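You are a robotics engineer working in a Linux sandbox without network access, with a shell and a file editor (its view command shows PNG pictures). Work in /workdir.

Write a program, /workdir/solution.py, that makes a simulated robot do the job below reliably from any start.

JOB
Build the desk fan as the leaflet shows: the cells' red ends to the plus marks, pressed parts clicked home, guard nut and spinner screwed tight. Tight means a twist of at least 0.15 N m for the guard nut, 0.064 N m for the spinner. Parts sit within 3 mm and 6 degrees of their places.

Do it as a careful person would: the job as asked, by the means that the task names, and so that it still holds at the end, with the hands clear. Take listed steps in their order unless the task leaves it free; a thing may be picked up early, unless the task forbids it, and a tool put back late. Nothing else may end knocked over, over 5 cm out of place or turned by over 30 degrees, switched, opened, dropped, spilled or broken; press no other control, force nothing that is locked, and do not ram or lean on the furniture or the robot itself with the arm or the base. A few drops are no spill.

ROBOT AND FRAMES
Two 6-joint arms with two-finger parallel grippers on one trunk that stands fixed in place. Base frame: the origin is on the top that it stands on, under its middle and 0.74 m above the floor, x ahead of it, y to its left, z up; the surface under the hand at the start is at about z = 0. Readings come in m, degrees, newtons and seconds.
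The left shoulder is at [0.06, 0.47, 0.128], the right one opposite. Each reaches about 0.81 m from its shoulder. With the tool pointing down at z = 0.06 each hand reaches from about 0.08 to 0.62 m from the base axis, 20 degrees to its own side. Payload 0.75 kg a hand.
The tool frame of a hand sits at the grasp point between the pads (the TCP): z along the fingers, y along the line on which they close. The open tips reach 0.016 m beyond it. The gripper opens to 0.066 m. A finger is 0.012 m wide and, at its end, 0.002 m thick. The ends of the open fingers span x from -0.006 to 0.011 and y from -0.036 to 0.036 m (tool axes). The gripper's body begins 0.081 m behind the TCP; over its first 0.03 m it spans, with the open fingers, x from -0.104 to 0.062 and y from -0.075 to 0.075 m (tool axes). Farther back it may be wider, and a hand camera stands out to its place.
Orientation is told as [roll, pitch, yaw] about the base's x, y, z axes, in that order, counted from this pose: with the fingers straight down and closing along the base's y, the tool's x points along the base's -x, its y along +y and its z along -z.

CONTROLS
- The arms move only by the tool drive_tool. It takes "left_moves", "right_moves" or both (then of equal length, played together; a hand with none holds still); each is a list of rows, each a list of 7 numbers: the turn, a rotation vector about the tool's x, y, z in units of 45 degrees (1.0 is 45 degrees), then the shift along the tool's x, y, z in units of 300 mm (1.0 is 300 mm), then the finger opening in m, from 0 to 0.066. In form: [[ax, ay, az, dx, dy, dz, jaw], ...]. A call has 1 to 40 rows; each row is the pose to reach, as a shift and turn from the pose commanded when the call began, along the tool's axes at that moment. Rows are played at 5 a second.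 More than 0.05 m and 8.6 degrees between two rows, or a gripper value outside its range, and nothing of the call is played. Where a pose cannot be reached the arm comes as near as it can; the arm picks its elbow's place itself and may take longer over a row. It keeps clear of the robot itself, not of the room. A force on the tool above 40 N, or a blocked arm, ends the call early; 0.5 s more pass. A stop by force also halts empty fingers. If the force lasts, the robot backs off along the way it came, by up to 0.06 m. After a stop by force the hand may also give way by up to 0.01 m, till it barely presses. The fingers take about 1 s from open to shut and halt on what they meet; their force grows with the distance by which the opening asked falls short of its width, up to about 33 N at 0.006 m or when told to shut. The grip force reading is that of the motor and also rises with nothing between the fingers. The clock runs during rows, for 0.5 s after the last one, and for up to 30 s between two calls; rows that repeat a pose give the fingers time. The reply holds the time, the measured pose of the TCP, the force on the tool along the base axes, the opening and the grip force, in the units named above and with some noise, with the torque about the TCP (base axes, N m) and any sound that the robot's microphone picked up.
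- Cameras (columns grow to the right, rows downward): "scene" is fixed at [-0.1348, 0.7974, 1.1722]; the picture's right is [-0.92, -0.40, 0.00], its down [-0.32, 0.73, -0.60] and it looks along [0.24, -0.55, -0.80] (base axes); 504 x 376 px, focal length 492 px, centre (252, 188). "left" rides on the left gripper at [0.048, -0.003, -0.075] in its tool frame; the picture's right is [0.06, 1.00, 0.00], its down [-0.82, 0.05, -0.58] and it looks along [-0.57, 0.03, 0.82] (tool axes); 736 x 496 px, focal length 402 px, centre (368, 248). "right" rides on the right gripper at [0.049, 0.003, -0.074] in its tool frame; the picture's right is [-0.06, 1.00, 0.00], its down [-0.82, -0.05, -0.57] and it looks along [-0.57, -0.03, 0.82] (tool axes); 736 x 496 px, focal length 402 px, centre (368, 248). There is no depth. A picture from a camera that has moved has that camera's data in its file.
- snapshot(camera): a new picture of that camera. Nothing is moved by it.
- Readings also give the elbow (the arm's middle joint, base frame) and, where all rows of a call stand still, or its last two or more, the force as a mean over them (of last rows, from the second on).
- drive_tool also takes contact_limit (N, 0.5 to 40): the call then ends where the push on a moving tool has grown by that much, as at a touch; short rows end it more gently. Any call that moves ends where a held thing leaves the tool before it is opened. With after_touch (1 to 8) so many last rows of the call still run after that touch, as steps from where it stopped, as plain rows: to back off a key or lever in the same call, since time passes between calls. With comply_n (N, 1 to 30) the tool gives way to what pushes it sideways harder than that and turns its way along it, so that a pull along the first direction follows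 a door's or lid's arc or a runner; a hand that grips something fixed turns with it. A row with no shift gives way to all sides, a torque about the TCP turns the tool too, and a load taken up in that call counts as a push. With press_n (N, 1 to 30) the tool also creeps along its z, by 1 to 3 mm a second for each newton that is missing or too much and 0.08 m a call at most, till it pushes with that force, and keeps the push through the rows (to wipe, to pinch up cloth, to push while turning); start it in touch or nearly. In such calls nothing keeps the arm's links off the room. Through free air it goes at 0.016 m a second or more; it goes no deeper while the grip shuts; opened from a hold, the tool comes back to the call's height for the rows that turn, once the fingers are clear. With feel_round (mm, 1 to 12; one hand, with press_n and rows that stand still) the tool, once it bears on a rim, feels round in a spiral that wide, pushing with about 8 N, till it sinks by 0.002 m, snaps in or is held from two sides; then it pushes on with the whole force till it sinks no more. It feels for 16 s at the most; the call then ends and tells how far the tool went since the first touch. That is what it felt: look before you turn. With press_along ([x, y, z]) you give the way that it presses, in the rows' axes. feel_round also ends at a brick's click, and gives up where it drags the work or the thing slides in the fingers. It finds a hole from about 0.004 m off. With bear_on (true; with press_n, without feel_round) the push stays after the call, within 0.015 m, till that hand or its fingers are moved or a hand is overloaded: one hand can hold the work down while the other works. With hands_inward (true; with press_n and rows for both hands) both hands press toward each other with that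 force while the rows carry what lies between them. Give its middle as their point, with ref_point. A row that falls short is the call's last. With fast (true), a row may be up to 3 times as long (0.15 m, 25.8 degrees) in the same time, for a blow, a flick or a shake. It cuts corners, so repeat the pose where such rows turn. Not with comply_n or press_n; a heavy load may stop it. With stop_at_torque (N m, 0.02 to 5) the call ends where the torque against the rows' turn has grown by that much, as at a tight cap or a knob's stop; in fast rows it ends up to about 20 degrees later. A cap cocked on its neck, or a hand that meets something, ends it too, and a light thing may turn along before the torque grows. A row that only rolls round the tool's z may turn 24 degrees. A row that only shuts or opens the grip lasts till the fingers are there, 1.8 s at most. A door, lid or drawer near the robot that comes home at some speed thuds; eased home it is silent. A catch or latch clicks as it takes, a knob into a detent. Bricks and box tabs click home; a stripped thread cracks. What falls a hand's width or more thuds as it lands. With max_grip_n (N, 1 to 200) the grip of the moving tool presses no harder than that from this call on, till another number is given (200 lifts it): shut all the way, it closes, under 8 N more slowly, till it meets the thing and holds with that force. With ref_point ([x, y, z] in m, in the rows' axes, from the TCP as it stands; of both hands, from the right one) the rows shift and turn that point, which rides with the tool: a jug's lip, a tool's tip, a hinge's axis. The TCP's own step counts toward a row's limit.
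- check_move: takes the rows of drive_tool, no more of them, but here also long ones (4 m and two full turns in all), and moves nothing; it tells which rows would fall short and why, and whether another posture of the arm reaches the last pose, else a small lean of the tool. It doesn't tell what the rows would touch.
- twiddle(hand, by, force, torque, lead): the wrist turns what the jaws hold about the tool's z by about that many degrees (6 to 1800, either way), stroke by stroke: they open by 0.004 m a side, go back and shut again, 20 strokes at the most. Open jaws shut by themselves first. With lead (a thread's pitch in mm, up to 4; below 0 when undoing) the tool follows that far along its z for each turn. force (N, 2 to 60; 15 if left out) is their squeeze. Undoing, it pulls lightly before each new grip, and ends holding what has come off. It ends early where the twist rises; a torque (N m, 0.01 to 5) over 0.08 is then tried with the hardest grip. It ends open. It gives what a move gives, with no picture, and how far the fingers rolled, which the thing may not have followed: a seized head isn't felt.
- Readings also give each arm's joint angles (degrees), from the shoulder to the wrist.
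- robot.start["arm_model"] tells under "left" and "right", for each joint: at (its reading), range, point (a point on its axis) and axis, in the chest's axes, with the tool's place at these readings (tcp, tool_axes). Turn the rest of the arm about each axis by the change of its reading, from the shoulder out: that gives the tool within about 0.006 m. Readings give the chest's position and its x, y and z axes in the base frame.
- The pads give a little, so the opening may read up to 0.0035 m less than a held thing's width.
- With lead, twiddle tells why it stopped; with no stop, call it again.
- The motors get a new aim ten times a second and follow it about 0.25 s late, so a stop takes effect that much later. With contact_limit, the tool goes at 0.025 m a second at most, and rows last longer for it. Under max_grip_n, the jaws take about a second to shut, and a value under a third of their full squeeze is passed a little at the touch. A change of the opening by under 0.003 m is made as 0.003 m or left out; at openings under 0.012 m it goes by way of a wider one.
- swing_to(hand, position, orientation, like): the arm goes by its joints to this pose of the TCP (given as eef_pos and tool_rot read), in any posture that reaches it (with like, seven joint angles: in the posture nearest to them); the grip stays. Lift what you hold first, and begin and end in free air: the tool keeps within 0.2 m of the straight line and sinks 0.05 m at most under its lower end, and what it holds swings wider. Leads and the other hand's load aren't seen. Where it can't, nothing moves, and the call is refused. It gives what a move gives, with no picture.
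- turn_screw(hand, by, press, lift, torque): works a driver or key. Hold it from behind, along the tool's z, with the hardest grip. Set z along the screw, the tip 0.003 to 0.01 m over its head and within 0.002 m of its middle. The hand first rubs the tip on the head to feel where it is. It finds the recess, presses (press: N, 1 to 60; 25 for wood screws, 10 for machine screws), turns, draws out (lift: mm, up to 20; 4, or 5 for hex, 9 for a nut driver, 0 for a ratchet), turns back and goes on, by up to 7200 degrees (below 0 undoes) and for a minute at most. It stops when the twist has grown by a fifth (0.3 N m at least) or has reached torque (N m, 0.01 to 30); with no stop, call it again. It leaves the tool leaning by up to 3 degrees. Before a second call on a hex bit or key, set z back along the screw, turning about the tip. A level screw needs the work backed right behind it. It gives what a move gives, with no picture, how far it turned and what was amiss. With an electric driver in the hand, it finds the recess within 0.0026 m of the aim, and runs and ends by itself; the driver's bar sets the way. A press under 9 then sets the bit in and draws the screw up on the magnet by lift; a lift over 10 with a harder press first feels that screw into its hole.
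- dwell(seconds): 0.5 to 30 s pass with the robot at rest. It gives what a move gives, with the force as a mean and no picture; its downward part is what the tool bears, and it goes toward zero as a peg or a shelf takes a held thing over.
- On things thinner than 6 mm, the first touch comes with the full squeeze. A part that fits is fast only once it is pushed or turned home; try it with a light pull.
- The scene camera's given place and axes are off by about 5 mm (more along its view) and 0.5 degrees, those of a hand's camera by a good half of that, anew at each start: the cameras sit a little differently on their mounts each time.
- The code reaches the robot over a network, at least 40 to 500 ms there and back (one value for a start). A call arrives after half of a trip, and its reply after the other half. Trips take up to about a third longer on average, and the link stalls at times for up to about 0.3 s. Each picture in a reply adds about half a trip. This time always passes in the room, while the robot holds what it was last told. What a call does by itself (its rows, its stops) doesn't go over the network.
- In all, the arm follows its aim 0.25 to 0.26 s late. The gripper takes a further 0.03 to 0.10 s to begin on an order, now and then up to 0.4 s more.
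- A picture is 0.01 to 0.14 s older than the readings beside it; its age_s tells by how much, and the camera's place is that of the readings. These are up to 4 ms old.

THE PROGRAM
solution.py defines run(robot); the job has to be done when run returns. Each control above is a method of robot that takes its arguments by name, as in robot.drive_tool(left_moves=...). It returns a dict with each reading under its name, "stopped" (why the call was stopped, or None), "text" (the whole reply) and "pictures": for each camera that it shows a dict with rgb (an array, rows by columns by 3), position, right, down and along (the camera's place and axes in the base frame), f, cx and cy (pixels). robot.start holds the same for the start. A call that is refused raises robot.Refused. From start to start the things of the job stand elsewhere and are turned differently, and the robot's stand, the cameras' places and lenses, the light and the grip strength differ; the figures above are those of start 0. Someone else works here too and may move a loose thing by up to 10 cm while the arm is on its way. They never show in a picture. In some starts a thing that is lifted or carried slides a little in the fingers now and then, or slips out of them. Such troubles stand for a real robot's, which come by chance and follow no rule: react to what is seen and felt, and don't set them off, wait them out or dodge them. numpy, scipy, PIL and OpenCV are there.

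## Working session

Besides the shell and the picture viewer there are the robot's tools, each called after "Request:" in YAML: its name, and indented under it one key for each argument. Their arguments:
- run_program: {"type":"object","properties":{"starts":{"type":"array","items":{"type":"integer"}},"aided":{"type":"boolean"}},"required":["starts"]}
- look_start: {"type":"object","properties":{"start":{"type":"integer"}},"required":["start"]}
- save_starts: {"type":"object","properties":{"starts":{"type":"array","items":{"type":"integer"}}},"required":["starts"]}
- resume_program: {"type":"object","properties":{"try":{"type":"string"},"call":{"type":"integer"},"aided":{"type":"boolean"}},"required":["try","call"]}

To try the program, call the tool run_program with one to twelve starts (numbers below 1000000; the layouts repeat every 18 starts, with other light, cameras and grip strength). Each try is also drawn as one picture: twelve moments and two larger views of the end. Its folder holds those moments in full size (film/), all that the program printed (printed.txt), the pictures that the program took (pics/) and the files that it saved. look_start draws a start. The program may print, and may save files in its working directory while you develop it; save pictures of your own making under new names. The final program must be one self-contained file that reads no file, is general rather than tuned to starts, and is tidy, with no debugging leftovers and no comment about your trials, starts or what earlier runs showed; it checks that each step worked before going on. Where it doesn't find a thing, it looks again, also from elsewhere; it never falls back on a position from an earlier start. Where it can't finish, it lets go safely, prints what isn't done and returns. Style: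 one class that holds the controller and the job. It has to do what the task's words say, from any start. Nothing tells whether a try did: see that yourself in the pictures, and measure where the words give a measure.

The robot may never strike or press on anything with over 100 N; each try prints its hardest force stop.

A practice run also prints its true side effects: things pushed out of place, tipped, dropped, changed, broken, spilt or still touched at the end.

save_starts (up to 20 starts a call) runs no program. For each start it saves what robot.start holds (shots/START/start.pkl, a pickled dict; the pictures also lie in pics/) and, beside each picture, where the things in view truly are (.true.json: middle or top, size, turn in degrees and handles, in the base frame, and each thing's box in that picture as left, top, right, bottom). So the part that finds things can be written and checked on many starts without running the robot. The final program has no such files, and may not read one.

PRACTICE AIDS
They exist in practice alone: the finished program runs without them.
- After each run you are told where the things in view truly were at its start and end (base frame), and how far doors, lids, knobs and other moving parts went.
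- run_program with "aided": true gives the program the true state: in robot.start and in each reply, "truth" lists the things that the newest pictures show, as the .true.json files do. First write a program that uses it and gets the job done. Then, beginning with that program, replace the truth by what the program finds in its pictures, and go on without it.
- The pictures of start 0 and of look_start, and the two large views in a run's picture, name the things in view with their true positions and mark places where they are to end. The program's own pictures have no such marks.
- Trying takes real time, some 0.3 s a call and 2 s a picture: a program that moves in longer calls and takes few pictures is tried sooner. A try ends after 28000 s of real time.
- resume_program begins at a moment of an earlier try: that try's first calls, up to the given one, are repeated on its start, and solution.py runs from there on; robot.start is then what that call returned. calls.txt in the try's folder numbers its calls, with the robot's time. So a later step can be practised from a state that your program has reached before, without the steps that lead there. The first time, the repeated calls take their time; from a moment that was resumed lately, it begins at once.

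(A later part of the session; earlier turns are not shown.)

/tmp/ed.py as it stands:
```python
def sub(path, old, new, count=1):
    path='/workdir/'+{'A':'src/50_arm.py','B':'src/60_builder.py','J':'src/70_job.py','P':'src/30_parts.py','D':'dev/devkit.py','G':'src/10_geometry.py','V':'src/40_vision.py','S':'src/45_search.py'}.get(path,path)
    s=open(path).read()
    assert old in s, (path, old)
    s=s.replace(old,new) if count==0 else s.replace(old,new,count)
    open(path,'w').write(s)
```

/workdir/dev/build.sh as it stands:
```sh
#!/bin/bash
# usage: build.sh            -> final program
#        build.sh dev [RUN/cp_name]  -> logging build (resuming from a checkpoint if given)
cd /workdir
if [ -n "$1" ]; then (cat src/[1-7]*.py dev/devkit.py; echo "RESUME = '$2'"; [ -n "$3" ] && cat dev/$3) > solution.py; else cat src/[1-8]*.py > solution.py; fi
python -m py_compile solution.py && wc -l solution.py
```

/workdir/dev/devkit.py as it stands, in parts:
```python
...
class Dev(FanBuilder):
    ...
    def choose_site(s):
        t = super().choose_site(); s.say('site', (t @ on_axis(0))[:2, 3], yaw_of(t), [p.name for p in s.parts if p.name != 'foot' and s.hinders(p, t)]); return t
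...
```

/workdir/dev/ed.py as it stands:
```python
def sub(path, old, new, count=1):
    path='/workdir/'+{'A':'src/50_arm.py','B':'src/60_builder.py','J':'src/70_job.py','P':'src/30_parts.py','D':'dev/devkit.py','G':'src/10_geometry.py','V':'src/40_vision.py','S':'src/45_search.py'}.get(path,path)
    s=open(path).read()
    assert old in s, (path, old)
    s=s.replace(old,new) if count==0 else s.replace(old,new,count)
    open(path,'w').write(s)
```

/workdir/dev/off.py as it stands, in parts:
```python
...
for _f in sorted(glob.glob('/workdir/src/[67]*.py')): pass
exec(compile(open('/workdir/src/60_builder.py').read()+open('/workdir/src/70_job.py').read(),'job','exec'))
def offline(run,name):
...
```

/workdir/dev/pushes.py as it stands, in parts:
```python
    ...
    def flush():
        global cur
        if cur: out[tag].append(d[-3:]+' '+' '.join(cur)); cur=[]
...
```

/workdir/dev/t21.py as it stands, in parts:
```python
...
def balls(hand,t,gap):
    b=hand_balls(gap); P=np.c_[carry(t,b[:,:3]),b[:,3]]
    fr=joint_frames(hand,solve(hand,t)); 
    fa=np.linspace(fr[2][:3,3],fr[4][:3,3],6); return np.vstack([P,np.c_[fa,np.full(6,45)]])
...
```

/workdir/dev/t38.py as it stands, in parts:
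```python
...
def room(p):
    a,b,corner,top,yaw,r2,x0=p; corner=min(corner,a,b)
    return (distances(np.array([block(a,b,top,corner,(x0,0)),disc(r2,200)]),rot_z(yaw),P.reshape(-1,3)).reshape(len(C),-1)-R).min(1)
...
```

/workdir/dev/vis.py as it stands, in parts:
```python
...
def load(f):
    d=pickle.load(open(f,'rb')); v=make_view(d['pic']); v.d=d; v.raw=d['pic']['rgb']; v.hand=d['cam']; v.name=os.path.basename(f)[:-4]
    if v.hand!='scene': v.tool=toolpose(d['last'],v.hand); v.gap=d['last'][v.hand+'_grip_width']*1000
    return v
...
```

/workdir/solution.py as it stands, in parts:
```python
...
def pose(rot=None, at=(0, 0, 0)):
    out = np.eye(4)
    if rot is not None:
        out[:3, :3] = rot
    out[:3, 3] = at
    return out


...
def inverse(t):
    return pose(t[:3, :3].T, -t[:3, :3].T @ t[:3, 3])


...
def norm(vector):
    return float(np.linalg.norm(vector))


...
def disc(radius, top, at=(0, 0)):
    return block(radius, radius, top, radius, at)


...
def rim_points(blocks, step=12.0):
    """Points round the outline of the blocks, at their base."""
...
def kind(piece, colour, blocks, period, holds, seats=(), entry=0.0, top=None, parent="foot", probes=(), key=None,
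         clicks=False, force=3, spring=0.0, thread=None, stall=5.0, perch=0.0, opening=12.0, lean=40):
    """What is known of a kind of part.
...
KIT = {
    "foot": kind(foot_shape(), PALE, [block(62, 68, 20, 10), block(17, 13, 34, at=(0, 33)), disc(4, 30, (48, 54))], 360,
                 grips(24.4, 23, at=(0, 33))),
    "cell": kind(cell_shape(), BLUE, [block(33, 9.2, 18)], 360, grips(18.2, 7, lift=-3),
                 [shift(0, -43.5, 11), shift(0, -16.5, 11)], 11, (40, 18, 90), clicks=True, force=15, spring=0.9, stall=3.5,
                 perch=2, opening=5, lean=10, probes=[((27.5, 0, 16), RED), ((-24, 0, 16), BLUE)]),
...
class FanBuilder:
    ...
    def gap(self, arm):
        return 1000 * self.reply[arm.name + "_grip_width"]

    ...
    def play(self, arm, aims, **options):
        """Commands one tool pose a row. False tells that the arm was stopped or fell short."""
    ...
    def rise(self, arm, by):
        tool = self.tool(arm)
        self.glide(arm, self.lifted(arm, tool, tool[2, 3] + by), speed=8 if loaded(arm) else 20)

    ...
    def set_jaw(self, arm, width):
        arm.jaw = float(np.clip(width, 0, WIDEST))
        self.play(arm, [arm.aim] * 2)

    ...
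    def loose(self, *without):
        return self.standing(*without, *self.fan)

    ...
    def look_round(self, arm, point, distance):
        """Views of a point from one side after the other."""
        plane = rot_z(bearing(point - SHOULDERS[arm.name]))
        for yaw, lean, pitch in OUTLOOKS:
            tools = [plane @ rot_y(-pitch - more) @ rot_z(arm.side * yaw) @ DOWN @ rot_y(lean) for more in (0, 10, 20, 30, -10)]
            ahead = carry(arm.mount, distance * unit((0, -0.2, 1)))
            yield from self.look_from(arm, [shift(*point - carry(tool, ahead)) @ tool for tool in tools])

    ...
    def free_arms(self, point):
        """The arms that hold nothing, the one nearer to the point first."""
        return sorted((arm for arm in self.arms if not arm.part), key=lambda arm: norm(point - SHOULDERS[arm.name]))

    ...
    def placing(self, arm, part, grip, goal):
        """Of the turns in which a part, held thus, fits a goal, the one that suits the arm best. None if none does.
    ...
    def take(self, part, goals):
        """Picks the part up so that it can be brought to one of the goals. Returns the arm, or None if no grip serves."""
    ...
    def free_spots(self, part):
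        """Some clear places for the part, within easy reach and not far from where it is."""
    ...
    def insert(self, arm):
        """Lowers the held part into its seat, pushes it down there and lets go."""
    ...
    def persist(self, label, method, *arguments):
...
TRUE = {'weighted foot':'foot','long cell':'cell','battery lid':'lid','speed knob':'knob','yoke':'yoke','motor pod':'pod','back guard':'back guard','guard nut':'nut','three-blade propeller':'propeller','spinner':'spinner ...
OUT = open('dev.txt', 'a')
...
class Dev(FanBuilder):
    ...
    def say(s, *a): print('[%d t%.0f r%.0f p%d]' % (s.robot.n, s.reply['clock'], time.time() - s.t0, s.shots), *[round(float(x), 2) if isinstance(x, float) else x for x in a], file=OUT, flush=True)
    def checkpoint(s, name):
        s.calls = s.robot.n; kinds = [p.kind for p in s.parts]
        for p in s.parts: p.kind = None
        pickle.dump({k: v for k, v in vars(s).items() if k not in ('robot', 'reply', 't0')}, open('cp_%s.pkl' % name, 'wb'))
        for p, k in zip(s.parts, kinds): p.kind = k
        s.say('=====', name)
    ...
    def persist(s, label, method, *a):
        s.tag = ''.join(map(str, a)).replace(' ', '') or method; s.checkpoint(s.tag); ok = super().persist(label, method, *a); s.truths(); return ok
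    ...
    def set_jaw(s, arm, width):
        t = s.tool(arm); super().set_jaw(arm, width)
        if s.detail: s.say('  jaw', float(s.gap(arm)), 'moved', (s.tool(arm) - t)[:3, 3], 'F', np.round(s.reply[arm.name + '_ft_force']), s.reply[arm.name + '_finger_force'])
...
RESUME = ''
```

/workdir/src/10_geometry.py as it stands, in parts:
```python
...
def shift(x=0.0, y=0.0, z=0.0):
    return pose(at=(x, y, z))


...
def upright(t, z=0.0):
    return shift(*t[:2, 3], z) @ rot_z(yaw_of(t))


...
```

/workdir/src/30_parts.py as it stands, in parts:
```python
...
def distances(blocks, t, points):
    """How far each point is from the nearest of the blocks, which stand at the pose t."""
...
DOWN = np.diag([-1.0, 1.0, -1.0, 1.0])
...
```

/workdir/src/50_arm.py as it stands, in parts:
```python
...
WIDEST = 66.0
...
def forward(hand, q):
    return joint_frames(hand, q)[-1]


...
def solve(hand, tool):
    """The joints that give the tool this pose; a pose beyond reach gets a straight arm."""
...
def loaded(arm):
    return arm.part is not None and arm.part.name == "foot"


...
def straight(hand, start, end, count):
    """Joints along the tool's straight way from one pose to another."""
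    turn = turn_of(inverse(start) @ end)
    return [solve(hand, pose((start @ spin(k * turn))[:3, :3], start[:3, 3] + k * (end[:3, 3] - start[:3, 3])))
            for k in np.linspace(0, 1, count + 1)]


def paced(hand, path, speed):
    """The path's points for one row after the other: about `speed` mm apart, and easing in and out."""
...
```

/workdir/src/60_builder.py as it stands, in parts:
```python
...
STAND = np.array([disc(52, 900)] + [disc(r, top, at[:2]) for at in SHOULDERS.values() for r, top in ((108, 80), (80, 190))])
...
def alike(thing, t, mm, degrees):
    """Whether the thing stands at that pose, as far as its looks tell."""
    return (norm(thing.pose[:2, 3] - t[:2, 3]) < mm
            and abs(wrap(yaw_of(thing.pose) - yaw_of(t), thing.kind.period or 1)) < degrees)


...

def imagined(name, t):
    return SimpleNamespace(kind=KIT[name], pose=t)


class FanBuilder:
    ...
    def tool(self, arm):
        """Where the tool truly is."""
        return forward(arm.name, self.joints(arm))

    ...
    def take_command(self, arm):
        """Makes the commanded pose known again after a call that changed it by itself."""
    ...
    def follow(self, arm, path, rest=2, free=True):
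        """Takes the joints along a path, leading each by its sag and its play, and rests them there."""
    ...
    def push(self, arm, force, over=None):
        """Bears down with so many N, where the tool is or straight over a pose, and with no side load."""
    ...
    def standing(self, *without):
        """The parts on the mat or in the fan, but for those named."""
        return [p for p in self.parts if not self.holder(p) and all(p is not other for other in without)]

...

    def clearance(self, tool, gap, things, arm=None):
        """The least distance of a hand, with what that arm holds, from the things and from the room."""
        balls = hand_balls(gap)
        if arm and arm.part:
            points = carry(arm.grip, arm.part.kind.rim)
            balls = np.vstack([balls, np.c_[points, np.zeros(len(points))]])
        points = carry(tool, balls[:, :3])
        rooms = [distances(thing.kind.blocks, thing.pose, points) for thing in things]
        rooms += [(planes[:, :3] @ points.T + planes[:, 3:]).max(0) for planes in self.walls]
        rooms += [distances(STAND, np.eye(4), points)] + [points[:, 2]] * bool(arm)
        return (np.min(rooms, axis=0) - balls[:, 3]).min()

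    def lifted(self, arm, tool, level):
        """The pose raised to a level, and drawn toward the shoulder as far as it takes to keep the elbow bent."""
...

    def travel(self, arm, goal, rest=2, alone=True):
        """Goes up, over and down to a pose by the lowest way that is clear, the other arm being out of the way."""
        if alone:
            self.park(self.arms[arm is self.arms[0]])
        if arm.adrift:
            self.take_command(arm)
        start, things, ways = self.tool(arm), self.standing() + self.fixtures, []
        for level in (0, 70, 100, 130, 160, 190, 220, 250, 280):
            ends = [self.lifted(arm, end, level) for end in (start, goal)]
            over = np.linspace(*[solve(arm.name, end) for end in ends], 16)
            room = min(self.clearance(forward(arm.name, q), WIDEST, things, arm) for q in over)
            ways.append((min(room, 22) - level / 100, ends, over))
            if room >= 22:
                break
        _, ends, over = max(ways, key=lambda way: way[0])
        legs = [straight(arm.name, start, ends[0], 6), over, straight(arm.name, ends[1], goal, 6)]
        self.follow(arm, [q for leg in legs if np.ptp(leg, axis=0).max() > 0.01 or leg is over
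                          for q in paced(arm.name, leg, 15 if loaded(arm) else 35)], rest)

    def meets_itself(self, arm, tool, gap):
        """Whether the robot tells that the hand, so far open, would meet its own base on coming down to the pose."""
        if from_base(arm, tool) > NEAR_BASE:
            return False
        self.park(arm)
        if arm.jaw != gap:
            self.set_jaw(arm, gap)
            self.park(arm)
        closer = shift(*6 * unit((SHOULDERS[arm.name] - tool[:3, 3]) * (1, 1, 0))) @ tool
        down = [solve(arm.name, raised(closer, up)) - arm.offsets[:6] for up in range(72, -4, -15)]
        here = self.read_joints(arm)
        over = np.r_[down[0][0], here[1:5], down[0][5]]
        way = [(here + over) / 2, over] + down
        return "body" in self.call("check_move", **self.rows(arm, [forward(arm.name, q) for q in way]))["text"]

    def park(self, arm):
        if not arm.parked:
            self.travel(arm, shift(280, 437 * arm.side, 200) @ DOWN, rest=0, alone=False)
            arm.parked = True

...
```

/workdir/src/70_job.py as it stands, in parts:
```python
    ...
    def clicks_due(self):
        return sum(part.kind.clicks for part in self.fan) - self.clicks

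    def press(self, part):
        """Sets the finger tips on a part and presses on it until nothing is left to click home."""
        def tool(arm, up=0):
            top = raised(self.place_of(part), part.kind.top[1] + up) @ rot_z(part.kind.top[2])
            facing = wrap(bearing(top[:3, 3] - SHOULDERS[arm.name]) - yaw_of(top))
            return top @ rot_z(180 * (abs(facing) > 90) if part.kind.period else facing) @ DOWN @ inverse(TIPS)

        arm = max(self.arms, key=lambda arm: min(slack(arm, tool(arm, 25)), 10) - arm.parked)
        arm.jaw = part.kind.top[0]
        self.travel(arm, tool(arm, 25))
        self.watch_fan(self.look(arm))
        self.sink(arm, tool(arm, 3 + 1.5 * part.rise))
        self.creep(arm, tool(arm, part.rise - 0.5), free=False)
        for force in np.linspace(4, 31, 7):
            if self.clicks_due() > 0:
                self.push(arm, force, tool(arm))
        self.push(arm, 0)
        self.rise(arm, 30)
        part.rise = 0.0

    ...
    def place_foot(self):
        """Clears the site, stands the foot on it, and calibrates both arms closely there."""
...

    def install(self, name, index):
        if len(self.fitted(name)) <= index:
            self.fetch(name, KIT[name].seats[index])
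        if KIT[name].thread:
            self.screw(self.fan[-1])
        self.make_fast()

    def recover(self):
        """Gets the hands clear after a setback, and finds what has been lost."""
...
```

```bash
cd /workdir/runs; for r in 028_start241 029_start253 034_start350 034_start359 029_start269; do echo "== $r"; grep -n -B6 -A7 "SETBACK the .* slipped" $r/dev.txt | head -16 | cut -c1-190; done
```

```text
== 028_start241
79-   SETBACK the cell sits askew
80-[208 t449 r1716 p53] RECOVER after the cell sits askew False
81-[210 t453 r1718 p53] choose cell [260.   52.    8.1] left lean 0 gap 23 score 7.9 q [-64.  29.  86.  -1.  66. -64.]
82-[212 t457 r1721 p54]   fan  foot 0.93/350 cell 0.99/202 ? 0.90/243 [ 0.4 -0.6 -0.1 -0.2] miss cell [-1.1 -0.7  0.5  0.9 -3.  -2.3] rise 0.0
83-[214 t460 r1724 p55]   fan  foot 0.90/350 cell 0.68/122 ? 0.83/248 [-0.4  0.2 -0.4  0. ] miss cell [-0.7 -0.6  1.6 -0.1 -4.2 -1.8] rise 0.0
84-   #223 drive_tool {'stopped': 'stopped in row 4 (left hand): the held thing left the tool; the commanded pose is now the measured one'}
85:   SETBACK the cell slipped out of the fingers
86-[225 t481 r1735 p55] RECOVER after the cell slipped out of the fingers True
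87-[229 t488 r1740 p56] stock ['cell'] []
88-[231 t494 r1744 p57] stock ['cell'] []
89-[233 t499 r1747 p58] stock ['cell'] []
90-[235 t509 r1755 p59] stock ['cell'] []
91-[247 t541 r1776 p65] stock ['cell'] []
92-[260 t578 r1797 p71] stock ['cell'] []
== 029_start253
60-[150 t316 r464 p46]   fan  foot 0.93/350 ? 0.86/260 [ 0.  -0.2 -0.3 -0.1] miss cell [ 0.7  0.7  2.8 -0.1 -6.9  3.3] rise 0.0
61-[150 t316 r465 p46] choose cell [242.4  80.   13.8] left lean 0 gap 23 score 7.9 q [-61.  25.  93.  -7.  65. -62.]
62-[152 t320 r468 p47]   fan  foot 0.93/350 ? 0.85/230 [ 0.5 -0.7 -1.1  0. ] miss cell [-0.5  0.2 -0.8 -0.6 -3.5  3.1] rise 0.0
63-[154 t322 r471 p48]   fan  foot 0.91/350 ? 0.80/245 [-0.   0.  -0.4  0. ] miss cell [-1.3  0.4 -1.9  0.5 -3.5  3.5] rise 0.0
64-[162 t333 r482 p49]   held 0.72 201 [ 1.   0.1 -2.7  0.1  2.8  1. ] gap 16.5
65-   #163 drive_tool {'stopped': 'stopped in row 8 (left hand): the held thing left the tool; the commanded pose is now the measured one'}
66:   SETBACK the cell slipped out of the fingers
67-[165 t340 r486 p49] RECOVER after the cell slipped out of the fingers
68-[169 t346 r491 p50] stock ['cell'] [('cell', array([336.,  78.,   0.]))]
69-[169 t346 r491 p50] choose cell [336.   78.4   0. ] left lean 0 gap 38 score 13.2 q [-54.  32.  84.   0.  65. -77.]
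70-[171 t350 r495 p51]   sight cell 0.20 0.21 177 BAD [ 3.2 -1.4  2.4]
71-[171 t350 r495 p51]   sight cell 0.20 0.21 177 BAD [ 3.2 -1.4  2.4]
72-[171 t350 r495 p51]   sight cell 0.21 0.22 178 BAD [ 3.1 -1.4  1.9]
73-   SETBACK the cell is not where it was
== 034_start350
32-[111 t228 r325 p34]   fan  foot 0.99/346 [ 0.   0.6 -0.1  0.1]
33-[113 t230 r328 p35]   held 0.80 204 [-0.  -0.1  0.   0.1  0.1 -0.2] gap 16.6
34-[113 t230 r328 p35]   fan  foot 0.93/302 [ 0.4 -0.5 -0.4 -0. ]
35-[116 t233 r331 p36]   held 0.79 204 [-0.  -0.   0.1  0.1  0.1 -0. ] gap 16.6
36-[116 t233 r331 p36]   fan  foot 0.98/304 [ 0.   0.1 -0.  -0. ]
37-   #121 drive_tool {'stopped': 'stopped in row 3 (right hand): the held thing left the tool; the commanded pose is now the measured one'}
38:   SETBACK the cell slipped out of the fingers at its place
39-[123 t242 r339 p36] RECOVER after the cell slipped out of the fingers at its place
40-[126 t245 r342 p37]   fan NOMATCH  [0. 0. 0. 0.] miss cell [0. 0. 0. 0. 0. 0.] rise 0.0
41-[129 t255 r347 p38]   fan  foot 0.91/350 [ 0.3 -1.1  0.9 -0. ]
42-[131 t257 r349 p39]   fan  foot 0.96/350 ? 0.90/243 [-0.4 -0.1 -0.3  0. ] miss cell [-2.8  4.2 -0.8 -1.   0.8 -2. ] rise 0.0
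43-[133 t261 r352 p40]   fan  foot 0.96/350 ? 0.86/260 [ 0.1 -0.   0.2  0. ] miss cell [-0.8 -0.1  3.   0.6 -2.2 -5.1] rise 0.0
44-[133 t261 r353 p40] choose cell [251.4  81.1  14. ] left lean 0 gap 23 score 7.9 q [-62.  23.  95.  -2.  62. -56.]
45-[135 t264 r356 p41]   fan  foot 0.94/350 ? 0.89/236 [ 0.   0.1 -0.   0.1] miss cell [-1.2 -0.6  2.3 -0.2 -0.1 -5.6] rise 0.0
== 034_start359
42-[115 t270 r356 p34] choose cell [225.4 399.5   0. ] left lean 0 gap 38 score 13.9 q [-23. -17. 151.   0.  46. -12.]
43-[117 t272 r358 p35]   sight cell 0.99 0.99 169  [ 0.3  0.2 -0.1]
44-[119 t275 r361 p36]   sight cell 0.94 0.94 192  [-0.2  0.2  0. ]
45-[127 t286 r369 p37]   held 0.86 183 [0.8 0.  1.8 0.  0.2 0.1] gap 16.6
46-[129 t291 r373 p38]   fan  foot 0.98/350 [-0.1  0.4  0.2 -0. ]
47-   #130 drive_tool {'stopped': 'stopped in row 4 (left hand): the held thing left the tool; the commanded pose is now the measured one'}
48:   SETBACK the cell slipped out of the fingers
49-[132 t296 r376 p38] RECOVER after the cell slipped out of the fingers
50-[136 t302 r381 p39] stock ['cell'] []
51-[138 t307 r385 p40] stock ['cell'] []
52-[140 t312 r388 p41] stock ['cell'] []
53-[142 t321 r393 p42] stock ['cell'] []
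54-[154 t348 r411 p48] stock ['cell'] []
55-[167 t380 r431 p54] stock ['cell'] []
== 029_start269
89-[249 t425 r612 p58]   fan  foot 0.97/211 lid 1.00/41 knob 0.84/131 [-0.2 -0.7  0.1 -0.1]
90-[251 t427 r615 p59]   held 0.87 311 [-0.1 -0.   1.3 -1.1  0.   0. ] gap 20.8
91-[251 t427 r615 p59]   fan  foot 1.00/57 lid 0.95/152 [ 0.1  0.2 -0.5 -0.1]
92-[259 t436 r626 p60]   held 0.86 311 [-0.  0.  0. -0. -0.  0.] gap 20.8
93-[259 t436 r626 p60]   fan  foot 1.00/60 lid 0.95/176 [ 0. -0. -0.  0.]
94-   #269 drive_tool {'stopped': 'stopped in row 3 (left hand): the held thing left the tool; the commanded pose is now the measured one'}
95:   SETBACK the yoke slipped out of the fingers at its place
96-[271 t451 r642 p60] RECOVER after the yoke slipped out of the fingers at its place
97-[274 t454 r645 p61]   fan  foot 0.89/161 lid 0.88/199 ? 0.58/149 [-0.1  0.3  0.1  0. ] miss yoke [-0.6  3.3  0.4  1.1  1.8 -1.8] rise 0.0
98-[274 t454 r645 p61]   fan  foot 0.89/161 lid 0.87/199 ? 0.57/151 [-0.  0. -0.  0.] miss yoke [-0.6  3.3  0.5  1.1  1.8 -1.9] rise 0.0
99-[274 t454 r645 p61]   fan  foot 0.89/161 lid 0.88/199 ? 0.56/142 [ 0. -0. -0. -0.] miss yoke [ 0.7  3.4 -0.   1.4  0.6 -1.6] rise 0.0
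100-[274 t454 r646 p61]   fan  foot 0.90/153 lid 0.88/199 ? 0.43/243 [ 0.1  0.  -0.  -0. ] miss yoke [-1.4  3.6  0.   2.5 -2.  -4.3] rise 0.0
101-[274 t454 r646 p61]   fan  foot 0.90/164 lid 0.88/200 ? 0.57/192 [-0.1 -0.   0.   0. ] miss yoke [-0.2  2.1 -0.7 -2.9  0.3 -2.2] rise 0.0
102-[274 t454 r646 p61]   fan  foot 0.47/99 lid 0.88/199 ? 0.33/178 [ 0.1  0.1 -0.2 -0. ] miss yoke [-2.5 -2.2 -0.7  3.5  1.6  1.7] rise 0.0
```

```bash
cd /workdir; cat src/40_vision.py | cut -c1-170; cat src/20_solids.py | grep -n "^def \|^    \"\"\"" | cut -c1-150; grep -n "^def " src/10_geometry.py | cut -c1-100
```

```text
# ---------------------------------------------------------------- pictures
# A view is a picture with its lens and the pose of its camera (x right, y down, z along).
# A body is a shape with a pose; `free` says whether a fit may move it.

def body(piece, t, free=True, seen=True, grow=-0.15):
    return SimpleNamespace(shape=piece, pose=t, free=free, seen=seen, grow=grow)


def make_view(picture, balance=(1, 1, 1)):
    """The view in a picture, its colours multiplied by the white balance. Blown highlights stay white."""
    axes = np.column_stack([picture["right"], picture["down"], picture["along"]])
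    camera = pose(Rotation.from_matrix(axes).as_matrix(), 1000 * np.asarray(picture["position"]))
    raw = cv2.GaussianBlur(np.asarray(picture["rgb"], np.float32), (0, 0), 0.6)
    image = raw * np.float32(balance)
    image = np.minimum(image + ramp(raw, 235, 252) * (image.max(2, keepdims=True) - image), 255)
    return SimpleNamespace(image=image, focal=picture["f"], pose=camera, read=camera.copy(), free=True, mask=None,
                           centre=np.array([picture["cx"], picture["cy"]]) - 0.5, responses={}, classes=None)


def colour_scores(rgb):
    """How well each colour class, along a new last axis, suits the pixels: 0 to 1."""
    r, g, b = (np.log(rgb[..., k] + 12.0) for k in range(3))
    top = rgb.max(-1)
    green = np.minimum(g - r, 1.6 * (g - b) + 0.04)
    spread = np.maximum(np.maximum(r, g), b) - np.minimum(np.minimum(r, g), b)
    plain = ramp(spread, 0.42, 0.25) * ramp(green, 0.22, 0.10)
    return np.stack([np.ones_like(top),
                     plain * ramp(top, 35, 60),
                     np.maximum(plain * ramp(top, 170, 120), ramp(top, 70, 45) * ramp(green, 0.5, 0.25)),
                     ramp(b - g, 0.15, 0.3) * ramp(b - r, 0.25, 0.45),
                     ramp(r - g, 0.4, 0.65) * ramp(g - b, 0.4, 0.25),
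                     ramp(b - r, 0.2, 0.4) * ramp(np.abs(b - g - 0.03), 0.22, 0.12),
                     np.maximum(ramp(r - g, 0.12, 0.3), ramp(rgb[..., 0], 235, 250)) * ramp(g - b, 0.2, 0.4),
                     ramp(green, 0.10, 0.22)], -1)


def project(view, points):
    local = carry(inverse(view.pose), points)
    return view.focal * local[..., :2] / np.maximum(local[..., 2:], 1.0) + view.centre


def cast(view, pixels, z=0.0):
    """Where the rays through the pixels meet the level z."""
    pixels = np.asarray(pixels, float)
    rays = np.concatenate([(pixels - view.centre) / view.focal, np.ones_like(pixels[..., :1])], -1)
    rays = rays @ view.pose[:3, :3].T
    return view.pose[:3, 3] + rays * ((z - view.pose[2, 3]) / np.minimum(rays[..., 2:], -0.05))


def visible_edges(view, item, others, most=500, border=3):
    """The body's edge samples that the view should show, with where they lie in the picture."""
    to_camera = inverse(view.pose) @ item.pose
    eye = inverse(to_camera)[:3, 3]
    rows = np.vstack([item.shape.edges, limb_samples(item.shape.limbs, eye)])
    sight = unit(eye - rows[:, :3])
    facing = np.c_[(rows[:, 6:9] * sight).sum(1), (rows[:, 9:12] * sight).sum(1)]
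    contour = (facing[:, 0] > 0) != (facing[:, 1] > 0)
    local = carry(to_camera, rows[:, :3])
    pixels = view.focal * local[:, :2] / np.maximum(local[:, 2:], 1.0) + view.centre
    size = np.array(view.image.shape[1::-1])
    keep = contour | ((facing.min(1) > 0.08) & (rows[:, 12] > 0))
    keep &= (local[:, 2] > 15) & (pixels > border).all(1) & (pixels < size - 1 - border).all(1)
    keep &= np.abs((rows[:, 3:6] * sight).sum(1)) < 0.96
    index = np.flatnonzero(keep)
    if view.mask is not None and border >= 0:
        index = index[view.mask[pixels[index, 1].astype(int), pixels[index, 0].astype(int)] == 0]
    if len(index) > 2 * most:
        index = index[np.linspace(0, len(index) - 1, 2 * most).astype(int)]
    index = index[~hidden(item.shape, rows[index, :3] + 0.3 * sight[index], eye)]
    for other in others:
        if other is not item and len(index):
            to_other = inverse(other.pose) @ item.pose
            points = carry(to_other, rows[index, :3] + 0.3 * sight[index])
            index = index[~hidden(other.shape, points, carry(to_other, eye), other.grow)]
    if len(index) > most:
        index = index[np.linspace(0, len(index) - 1, most).astype(int)]
    rows, local = rows[index], local[index]
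    across = np.cross(local, rows[:, 3:6] @ to_camera[:3, :3].T)
    outward = ((rows[:, 6:9] + rows[:, 9:12]) @ to_camera[:3, :3].T * across).sum(1)
    normals = unit(across[:, :2]) * np.where(outward < 0, -1, 1)[:, None]
    return SimpleNamespace(points=rows[:, :3], pixels=pixels[index], normals=normals, contour=contour[index],
                           colours=rows[:, 13].astype(int), index=index)


def edge_candidates(view, samples, reach, best=4):
    """For each sample the steps in colour near it: their offsets along its normal and their worth."""
    step = 0.5 if reach <= 6 else 1.0
    side = int(round(2 / step))
    offsets = np.arange(-reach - 3, reach + 3.01, step)
    tangents = samples.normals[:, ::-1] * (1, -1)
    grid = (samples.pixels[:, None] + offsets[:, None] * samples.normals[:, None]).astype(np.float32)
    strip = sum(cv2.remap(view.image, grid + (k * tangents[:, None]).astype(np.float32), None, cv2.INTER_LINEAR,
                          borderMode=cv2.BORDER_REPLICATE) for k in (-2, -1, 0, 1, 2)) / 5
    gap = int(round(1 / step))
    before, after = np.roll(strip, gap, 1), np.roll(strip, -gap, 1)
    slope = np.linalg.norm(after - before, axis=2)
    strength = slope / np.sqrt((before + after).mean(2) / 200 + 0.25)
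    left, right = np.roll(slope, 1, 1), np.roll(slope, -1, 1)
    peak = (slope > left) & (slope >= right) & (np.abs(offsets) <= reach)
    fine = offsets + step * 0.5 * (left - right) / np.minimum(left + right - 2 * slope, -1e-6)
    suits = np.take_along_axis(colour_scores(strip), samples.colours[:, None, None], 2)[..., 0]
    inside, outside = np.roll(suits, side, 1), np.roll(suits, -side, 1)
    plain = (samples.colours == ANY)[:, None]
    fitting = np.where(samples.contour[:, None] & ~plain, inside * (1 - 0.5 * outside), 0.6 * inside * outside)
    worth = peak * fitting * ramp(strength, 4, 10) * (0.3 + 0.7 * ramp(strength, 8, 45))
    order = np.argsort(-worth, axis=1)[:, :best]
    return np.take_along_axis(np.where(peak, fine, 0), order, 1), np.take_along_axis(worth, order, 1)


def measure(view, item, others, reach, most=500):
    samples = visible_edges(view, item, others, most)
    if len(samples.points) < 4:
        return None
    offsets, samples.worth = edge_candidates(view, samples, reach)
    samples.targets = (samples.pixels * samples.normals).sum(1)[:, None] + offsets
    samples.view, samples.body = view, item
    return samples


def misfit(samples, blur):
    """Each sample's distance in pixels to the edge it most likely belongs to, and its weight."""
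    pixels = project(samples.view, carry(samples.body.pose, samples.points))
    gaps = samples.targets - (pixels * samples.normals).sum(1)[:, None]
    likely = samples.worth * np.exp(-0.5 * (gaps / blur) ** 2)
    sharp = likely ** 2
    return (sharp * gaps).sum(1) / (sharp.sum(1) + 1e-12), likely.max(1) / (likely.max(1) + 0.25)


def sensitivities(samples):
    """How the samples move in the picture with small twists of their body and of the camera."""
    view = samples.view
    to_camera = inverse(view.pose) @ samples.body.pose
    local = carry(to_camera, samples.points)
    depth = local[:, 2:]
    pull = view.focal / depth * np.c_[samples.normals, -(samples.normals * local[:, :2]).sum(1) / depth[:, 0]]
    own = pull @ to_camera[:3, :3]
    return (np.c_[own, np.radians(np.cross(samples.points, own))],
            -np.c_[pull, np.radians(np.cross(local, pull))])


def tie(first, second, expected, sigmas, about=None):
    """A belief that `second`, seen from `first` (None: the base), has the expected pose.

    The six sigmas hold in the frame `about`, which is given in the axes of `second`."""
    return SimpleNamespace(first=first, second=second, expected=expected, sigmas=np.asarray(sigmas, float),
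                           about=np.eye(4) if about is None else about)


def fit(pairs, ties, others=(), reaches=(12, 6, 3), most=500):
    """Moves the free views and bodies until the edges of each (view, body) pair match the picture.

    Each pair's quality, the share of its samples that lie on an edge, comes back in a list."""
    nodes = [n for pair in pairs for n in pair] + [n for t in ties for n in (t.first, t.second) if n is not None]
    free = list({id(n): n for n in nodes if n.free}.values())
    slot = {id(n): slice(6 * k, 6 * k + 6) for k, n in enumerate(free)}
    others = list({id(b): b for b in [b for _, b in pairs] + list(others)}.values())
    found = []
    for reach in reaches:
        found = [measure(view, item, others, reach, most) for view, item in pairs]
        for blur in np.maximum(reach * np.array([0.7, 0.55, 0.4, 0.3, 0.24, 0.2]), 0.6):
            matrix, vector = 1e-4 * np.eye(6 * len(free)), np.zeros(6 * len(free))
            terms = []
            for samples in filter(None, found):
                gaps, weights = misfit(samples, blur)
                scale = np.sqrt(weights) / (1.0 + 1.5 * blur)
                terms.append((gaps, scale, zip((samples.body, samples.view), sensitivities(samples))))
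            for t in ties:
                between = (t.second.pose if t.first is None else inverse(t.first.pose) @ t.second.pose) @ t.about
                slopes = ((t.second, adjoint(inverse(t.about))), (t.first, -adjoint(inverse(between))))
                terms.append((-twist_of(inverse(t.expected @ t.about) @ between), 1 / t.sigmas, slopes))
            for gaps, scale, slopes in terms:
                rows = np.zeros((len(gaps), len(vector)))
                for node, slope in slopes:
                    if id(node) in slot:
                        rows[:, slot[id(node)]] += slope * scale[:, None]
                matrix += rows.T @ rows
                vector += rows.T @ (gaps * scale)
            change = np.linalg.solve(matrix, vector)
            for node in free:
                node.pose = node.pose @ from_twist(change[slot[id(node)]])
    for node in free:
        node.doubt = np.linalg.inv(matrix)[slot[id(node)], slot[id(node)]]
    return [quality(samples) for samples in found]


def quality(samples):
    if samples is None:
        return SimpleNamespace(share=0.0, outline=0.0, count=0, samples=None)
    weights = misfit(samples, 1.0)[1] > 0.3
    return SimpleNamespace(share=weights.mean(), count=len(weights), samples=samples,
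                           outline=(weights & samples.contour).sum() / max(samples.contour.sum(), 1))


def edge_responses(view, colour, scale):
    """A coarse map, for each of 16 directions, of where that colour ends toward that direction."""
    if (colour, scale) not in view.responses:
        small = cv2.resize(view.image, None, fx=1 / scale, fy=1 / scale, interpolation=cv2.INTER_AREA)
        level = colour_scores(small)[..., colour].astype(np.float32)
        if colour == PALE:
            level = level * (0.4 + 0.6 * small.mean(2) / 200)
        slopes = [cv2.Sobel(level, cv2.CV_32F, *order) / 4 for order in ((1, 0), (0, 1))]
        size, heading = np.hypot(*slopes), np.arctan2(-slopes[1], -slopes[0])
        size = ramp(size, 0.04, 0.35)
        if view.mask is not None:
            size = size * (cv2.resize(view.mask, small.shape[1::-1], interpolation=cv2.INTER_AREA) == 0)
        maps = [size * np.maximum(np.cos(heading - k * np.pi / 8), 0) ** 6 for k in range(16)]
        view.responses[colour, scale] = np.stack([
            cv2.GaussianBlur(cv2.dilate(np.uint8(255 * m), np.ones((3, 3))), (0, 0), 0.8) for m in maps])
    return view.responses[colour, scale]


def best_shift(view, item, others, reach, scale=2, most=120):
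    """The shift in pixels that lays the body's contours best on the picture, and how well."""
    samples = visible_edges(view, item, others, 4 * most)
    index = np.flatnonzero(samples.contour & (samples.colours != ANY))
    if len(index) < 12:
        return np.zeros(2), 0.0
    index = index[np.linspace(0, len(index) - 1, min(most, len(index))).astype(int)]
    span = int(np.ceil(reach / scale))
    total = np.zeros((2 * span + 1, 2 * span + 1), np.float32)
    for k in index:
        heading = int(np.round(np.arctan2(*samples.normals[k, ::-1]) * 8 / np.pi)) % 16
        level = edge_responses(view, samples.colours[k], scale)[heading]
        x, y = ((samples.pixels[k] + 0.5) / scale).astype(int)
        x0, y0 = max(x - span, 0), max(y - span, 0)
        patch = level[y0:y + span + 1, x0:x + span + 1]
        total[y0 - y + span:, x0 - x + span:][:patch.shape[0], :patch.shape[1]] += patch
    row, column = np.unravel_index(total.argmax(), total.shape)
    return (np.array([column, row]) - span) * float(scale), float(total.max()) / 255 / len(index)


10:def shape(*pieces, edges=(), limbs=(), hulls=(), tubes=()):
20:def placed(piece, t):
21:    """The piece at another pose. Round faces and tubes only stand a pose that keeps z."""
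31:def repeated(piece, count):
35:def line(start, end, normal_a=UP, normal_b=UP, colour=PALE, crease=True):
43:def rectangle(x0, x1, y0, y1, z):
47:def outline(corners, colour=ANY):
48:    """The border of a flat mark that faces up."""
52:def opening(x0, x1, y0, y1, z, slope=90.0, above=0.0):
53:    """The rim of a rectangular hole whose walls fall at `slope` below it and at `above` over it."""
63:def solid(points, colour=PALE, seen=True, hides=True):
64:    """The convex hull of the points."""
76:def box(x0, x1, y0, y1, z0, z1, **look):
80:def lathe(profile, colour=PALE, hides=True):
81:    """A body of revolution about z. The (radius, z) profile runs up its outside."""
100:def limb_samples(limbs, eye):
101:    """Edge samples along the lines where the round faces turn away from the eye."""
120:def hidden(piece, points, eye, grow=-0.15):
121:    """Which of the points the piece, grown by a margin, hides from the eye."""
19:def pose(rot=None, at=(0, 0, 0)):
27:def shift(x=0.0, y=0.0, z=0.0):
31:def spin(vector):
36:def rot_x(angle):
40:def rot_y(angle):
44:def rot_z(angle):
48:def inverse(t):
52:def carry(t, points):
56:def turn_of(t):
64:def twist_of(t):
69:def from_twist(six):
73:def yaw_of(t):
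77:def bearing(vector):
81:def tilt_of(t):
85:def adjoint(t):
93:def upright(t, z=0.0):
97:def raised(t, height):
101:def wrap(angle, period=360.0):
105:def unit(vectors):
110:def ramp(value, zero, one):
114:def norm(vector):
```

```bash
cd /workdir/dev; cp -r ../src /workdir/dev/src_034; cat > e_a.py <<'EOF'
from ed import sub
sub('B','''    def clearance(self, tool, gap, things, arm=None):
        """The least distance of a hand, with what that arm holds, from the things and from the room."""
''','''    def rooms(self, tool, gap, things, arm=None):
        """The least distances of a hand, with what that arm holds, from the things and the room, and from the stand."""
''')
sub('B','''        rooms += [distances(STAND, np.eye(4), points)] + [points[:, 2]] * bool(arm)
        return (np.min(rooms, axis=0) - balls[:, 3]).min()
''','''        rooms += [points[:, 2]] * bool(arm)
        return (np.array([np.min(rooms, axis=0), distances(STAND, np.eye(4), points)]) - balls[:, 3]).min(1)

    def clearance(self, tool, gap, things, arm=None):
        return self.rooms(tool, gap, things, arm).min()
''')
s=open('/workdir/src/60_builder.py').read()
a=s.index('    def travel(self'); b=s.index('    def meets_itself')
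s=s[:a]+'''    def way(self, arm, start, goal):
        """How good the lowest clear way up, over and down is, and its legs. The robot itself looks out for its stand."""
        things, ways = self.standing() + self.fixtures, []
        for level in (0, 70, 100, 130, 160, 190, 220, 250, 280):
            ends = [self.lifted(arm, end, level) for end in (start, goal)]
            over = np.linspace(*[solve(arm.name, end) for end in ends], 16)
            rooms = np.min([self.rooms(forward(arm.name, q), WIDEST, things, arm) for q in over], axis=0)
            ways.append((np.minimum(rooms - 22, 0) @ (1, 0.3) - level / 100, ends, over))
            if rooms.min() >= 22:
                break
        worth, ends, over = max(ways, key=lambda way: way[0])
        legs = [straight(arm.name, start, ends[0], 6), over, straight(arm.name, ends[1], goal, 6)]
        return worth, [leg for leg in legs if np.ptp(leg, axis=0).max() > 0.01 or leg is over]

    def travel(self, arm, goal, rest=2, alone=True):
        """Goes to a pose, the other arm being out of the way. Where it is tight, it goes round by its own side."""
        if alone:
            self.park(self.arms[arm is self.arms[0]])
        if arm.adrift:
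            self.take_command(arm)
        worth, legs = self.way(arm, self.tool(arm), goal)
        if worth < -10:
            out, back = self.way(arm, self.tool(arm), parking(arm)), self.way(arm, parking(arm), goal)
            if min(out[0], back[0]) > worth + 4:
                legs = out[1] + back[1]
        self.follow(arm, [q for leg in legs for q in paced(arm.name, leg, 15 if loaded(arm) else 35)], rest)

'''+s[b:]
open('/workdir/src/60_builder.py','w').write(s)
sub('B','self.travel(arm, shift(280, 437 * arm.side, 200) @ DOWN, rest=0, alone=False)','self.travel(arm, parking(arm), rest=0, alone=False)')
sub('B','''def imagined(name, t):''','''def parking(arm):
    return shift(280, 437 * arm.side, 200) @ DOWN


def imagined(name, t):''')
sub('J','''    def install(self, name, index):
''','''    def install(self, name, index):
        """Fits a part and makes it fast. A bare foot that has been moved goes back to the site first."""
        if len(self.fan) == 1 and not alike(self.fan[0], self.site, 18, 12):
            foot = self.fan.pop()
            foot.pose, foot.seat, foot.spot = upright(foot.pose), None, None
        if not self.fan:
            self.place_foot()
''')
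sub('J','''            if self.clicks_due() > 0:
                self.push(arm, force, tool(arm))
''','''            if self.clicks_due() <= 0 or not self.push(arm, force, tool(arm)):
                break
''')
EOF
python e_a.py; grep -n "spot" ../src/60_builder.py ../src/70_job.py | cut -c1-170
```

```text
../src/60_builder.py:379:                found.sighting.spot = part.spot
../src/60_builder.py:385:            if any(s.spot is part.spot for s in self.sightings):
../src/60_builder.py:386:                part.pose = upright(part.spot.pose)
../src/60_builder.py:410:                                       spot=SimpleNamespace(pose=find.pose), seat=None, rise=0.0)
../src/60_builder.py:449:        part.spot = SimpleNamespace(pose=part.pose)
../src/70_job.py:131:    def free_spots(self, part):
../src/70_job.py:133:        here, spots = part.pose[:2, 3], []
../src/70_job.py:137:            spot = imagined(part.name, shift(*at) @ rot_z(yaw_of(part.pose)))
../src/70_job.py:138:            rim = carry(spot.pose, spot.kind.rim)
../src/70_job.py:140:                    and all(norm(at - other[:2, 3]) > 30 for other in spots)
../src/70_job.py:143:                    and not self.hinders(spot, self.site, 12) and all(apart(spot, other) > 28 for other in others)):
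../src/70_job.py:144:                spots.append(spot.pose)
../src/70_job.py:145:                if len(spots) == 10:
../src/70_job.py:147:        return spots
../src/70_job.py:151:        spots = [self.site] if part.name == "foot" else self.free_spots(part)
../src/70_job.py:152:        arm = self.take(part, spots)
../src/70_job.py:155:        self.set_down(arm, spots + [part.pose] * bool(part.pose[2, 3] < 1))
../src/70_job.py:483:            foot.pose, foot.seat, foot.spot = upright(foot.pose), None, None
```

```bash
cd /workdir/dev; cat > e_b.py <<'EOF'
from ed import sub
sub('J','''        if len(self.fan) == 1 and not alike(self.fan[0], self.site, 18, 12):
            foot = self.fan.pop()
            foot.pose, foot.seat, foot.spot = upright(foot.pose), None, None
        if not self.fan:
            self.place_foot()
''','''        if len(self.fan) < 2 and not (self.fan and alike(self.fan[0], self.site, 18, 12)):
            self.place_foot()
''')
sub('J','''        if self.site is None:
            self.site = self.choose_site()
''','''        if self.site is None:
            self.site = self.choose_site()
        if self.fan:
            self.fan, foot.pose, foot.spot = [], upright(foot.pose), SimpleNamespace(pose=upright(foot.pose))
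            for part in self.parts:
                part.seat = None
''')
EOF
python e_b.py; tail -22 devkit.py | cut -c1-200; ls ../runs/034_start359/*.pkl | head -3; python - <<'EOF'
import pickle,glob
d=pickle.load(open(glob.glob('/workdir/runs/034_start359/040_*.pkl')[0],'rb'))
print([t for t in d['truth'] if 'cell' in t['name']])
EOF
```

```text
        z = s.tool(arm)[:3, 3]; r = super().stroke(arm, part, friction); s.say('  stroke', r, float(friction), ' '.join(s.twists), s.tool(arm)[:3, 3] - z); s.twists = []; return r
    def press(s, part): s.say('press', part.name, s.clicks_due()); super().press(part); s.say('pressed', s.clicks_due())
    def pinch(s, part): s.say('pinch', s.clicks_due()); s.detail = True; super().pinch(part); s.detail = False; s.say('pinched', s.clicks_due())
    def trim(s, arm, goal, movers=(0, 4), free=True):
        m = s.miss(arm, goal); super().trim(arm, goal, movers, free)
        if s.detail: s.say('  trim', m, s.miss(arm, goal), 'q', s.joints(arm).round(), 'sag', arm.sag)
        if not free: s.trail = getattr(s, 'trail', []) + ['t(%.1f)' % norm(s.miss(arm, goal)[:2])]
    def set_jaw(s, arm, width):
        t = s.tool(arm); super().set_jaw(arm, width)
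        if s.detail: s.say('  jaw', float(s.gap(arm)), 'moved', (s.tool(arm) - t)[:3, 3], 'F', np.round(s.reply[arm.name + '_ft_force']), s.reply[arm.name + '_finger_force'])
    def meets_itself(s, arm, tool, gap):
        r = super().meets_itself(arm, tool, gap)
        if r: s.met = getattr(s, 'met', 0) + 1
        return r
_init = Setback.__init__
def _note(e, *a): _init(e, *a); Dev.why = a[0]; print('   SETBACK', a[0], file=OUT, flush=True)
Setback.__init__ = _note; Dev.why = ''
def run(robot):
    s = Dev(robot, RESUME)
    try: s.build()
    except Exception: traceback.print_exc(file=OUT); OUT.flush(); raise
    finally: s.say('END', s.steps[:1], 'cpu', time.process_time()); pickle.dump(s.robot.log, open('log.pkl', 'wb'))
../runs/034_start359/001_l_survey.pkl
../runs/034_start359/002_l_survey.pkl
../runs/034_start359/003_l_survey.pkl
[{'name': 'long cell', 'centre': [0.224, 0.033, 0.029], 'size': [0.065, 0.018, 0.018], 'yaw': -178.0, 'tilt': 136, 'foot_top_z': [0.017, 0.042]}, {'name': 'long cell', 'centre': [0.325, 0.455, 0.009], 'size': [0.065, 0.018, 0.018], 'yaw': 173.0, 'tilt': 0, 'foot_top_z': [0.0, 0.018]}, {'name': 'long cell rest', 'centre': [0.275, 0.205, 0.004], 'size': [0.057, 0.08, 0.008], 'yaw': -90.0, 'tilt': 0, 'foot_top_z': [0.0, 0.008]}]
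```

```bash
cd /workdir/dev; cat > x_drop.py <<'EOF'
class Drop(Dev):
    def drop(s, name, where, rng):
        s.tag = 'take' + name.replace(' ', '')
        part = next(p for p in s.loose() if p.name == name and not getattr(p, 'done', 0)); part.done = 1
        seat = part.kind.seats[rng.integers(len(part.kind.seats))]; goal = s.fan[0].pose @ seat
        s.tried = []; arm = s.take(part, [goal])
        if arm is None: return
        if where == 'fan':
            turn = s.placing(arm, part, arm.grip, goal); a = rng.uniform(0, 2 * np.pi); r = rng.uniform(15, 60)
            tool = shift(r * np.cos(a), r * np.sin(a), part.kind.entry + rng.uniform(25, 45)) @ goal @ turn @ inverse(arm.grip)
        else:
            spot = s.free_spots(part)[0]; tool = s.tool(arm); tool = shift(*(spot - tool @ arm.grip)[:2, 3], rng.uniform(30, 110)) @ tool
        s.travel(arm, tool); at = s.tool(arm) @ arm.grip
        arm.part = None; s.set_jaw(arm, s.gap(arm) + 8); s.play(arm, [arm.aim] * 6)
        s.parts = [p for p in s.parts if p is not part]; s.last_seen = upright(at)[:3, 3]
        s.rise(arm, 30)
        s.tag = 'drop' + name.replace(' ', ''); s.checkpoint('%s_%d' % (s.tag, s.shots)); got = None
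        for view in s.look_round(s.free_arms(s.last_seen)[0], s.last_seen, 300 + s.last_seen[2]):
            c = [t for t in view.truth or [] if TRUE.get(t['name']) == name]
            if c: got = min(c, key=lambda t: norm(1000 * np.array(t['centre'][:2]) - at[:2, 3]))
        s.say('DROPPED', name, where, at[:3, 3].round(), got and (got['centre'], got['tilt'], got['foot_top_z']))
        if got:
            sort = SimpleNamespace(blocks=np.array([disc(part.kind.radius, 1000 * got['foot_top_z'][1])])); sort.rim = rim_points(sort.blocks)
            s.fixtures.append(SimpleNamespace(kind=sort, pose=shift(*1000 * np.array(got['centre'][:2]))))
    def build(s):
        while len(s.steps) > 14 and s.persist(*s.steps[0]): s.steps.pop(0)
        rng = np.random.default_rng(int(abs(s.parts[0].pose[0, 3] + s.arms[0].offsets[0]) * 1000))
        for name, where in PLAN(rng):
            try: s.drop(name, where, rng)
            except (Setback, s.robot.Refused, StopIteration, IndexError, ValueError, TypeError) as e:
                s.say('skip', name, repr(e))
                for arm in s.arms:
                    arm.part = None; s.set_jaw(arm, 66); s.rise(arm, 40)
def PLAN(rng):
    early = list(rng.permutation(['cell', 'knob', 'lid', 'yoke', 'pod']))
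    return [(str(n), 'fan') for n in early[:2]] + [(str(n), 'mat') for n in early[2:] + ['spinner', 'clip', 'nut', 'cap', 'clip'] if n != 'cell']
def run(robot):
    s = Drop(robot, RESUME)
    try: s.build()
    except Exception: traceback.print_exc(file=OUT); OUT.flush(); raise
EOF
./build.sh dev "" x_drop.py; python - <<'EOF'
import sys; sys.path.insert(0,'/workdir')
import os; os.chdir('/tmp')
import solution as S
print(sum(len(k.seats) for k in S.KIT.values()))
EOF
```

```text
2378 solution.py
14
```

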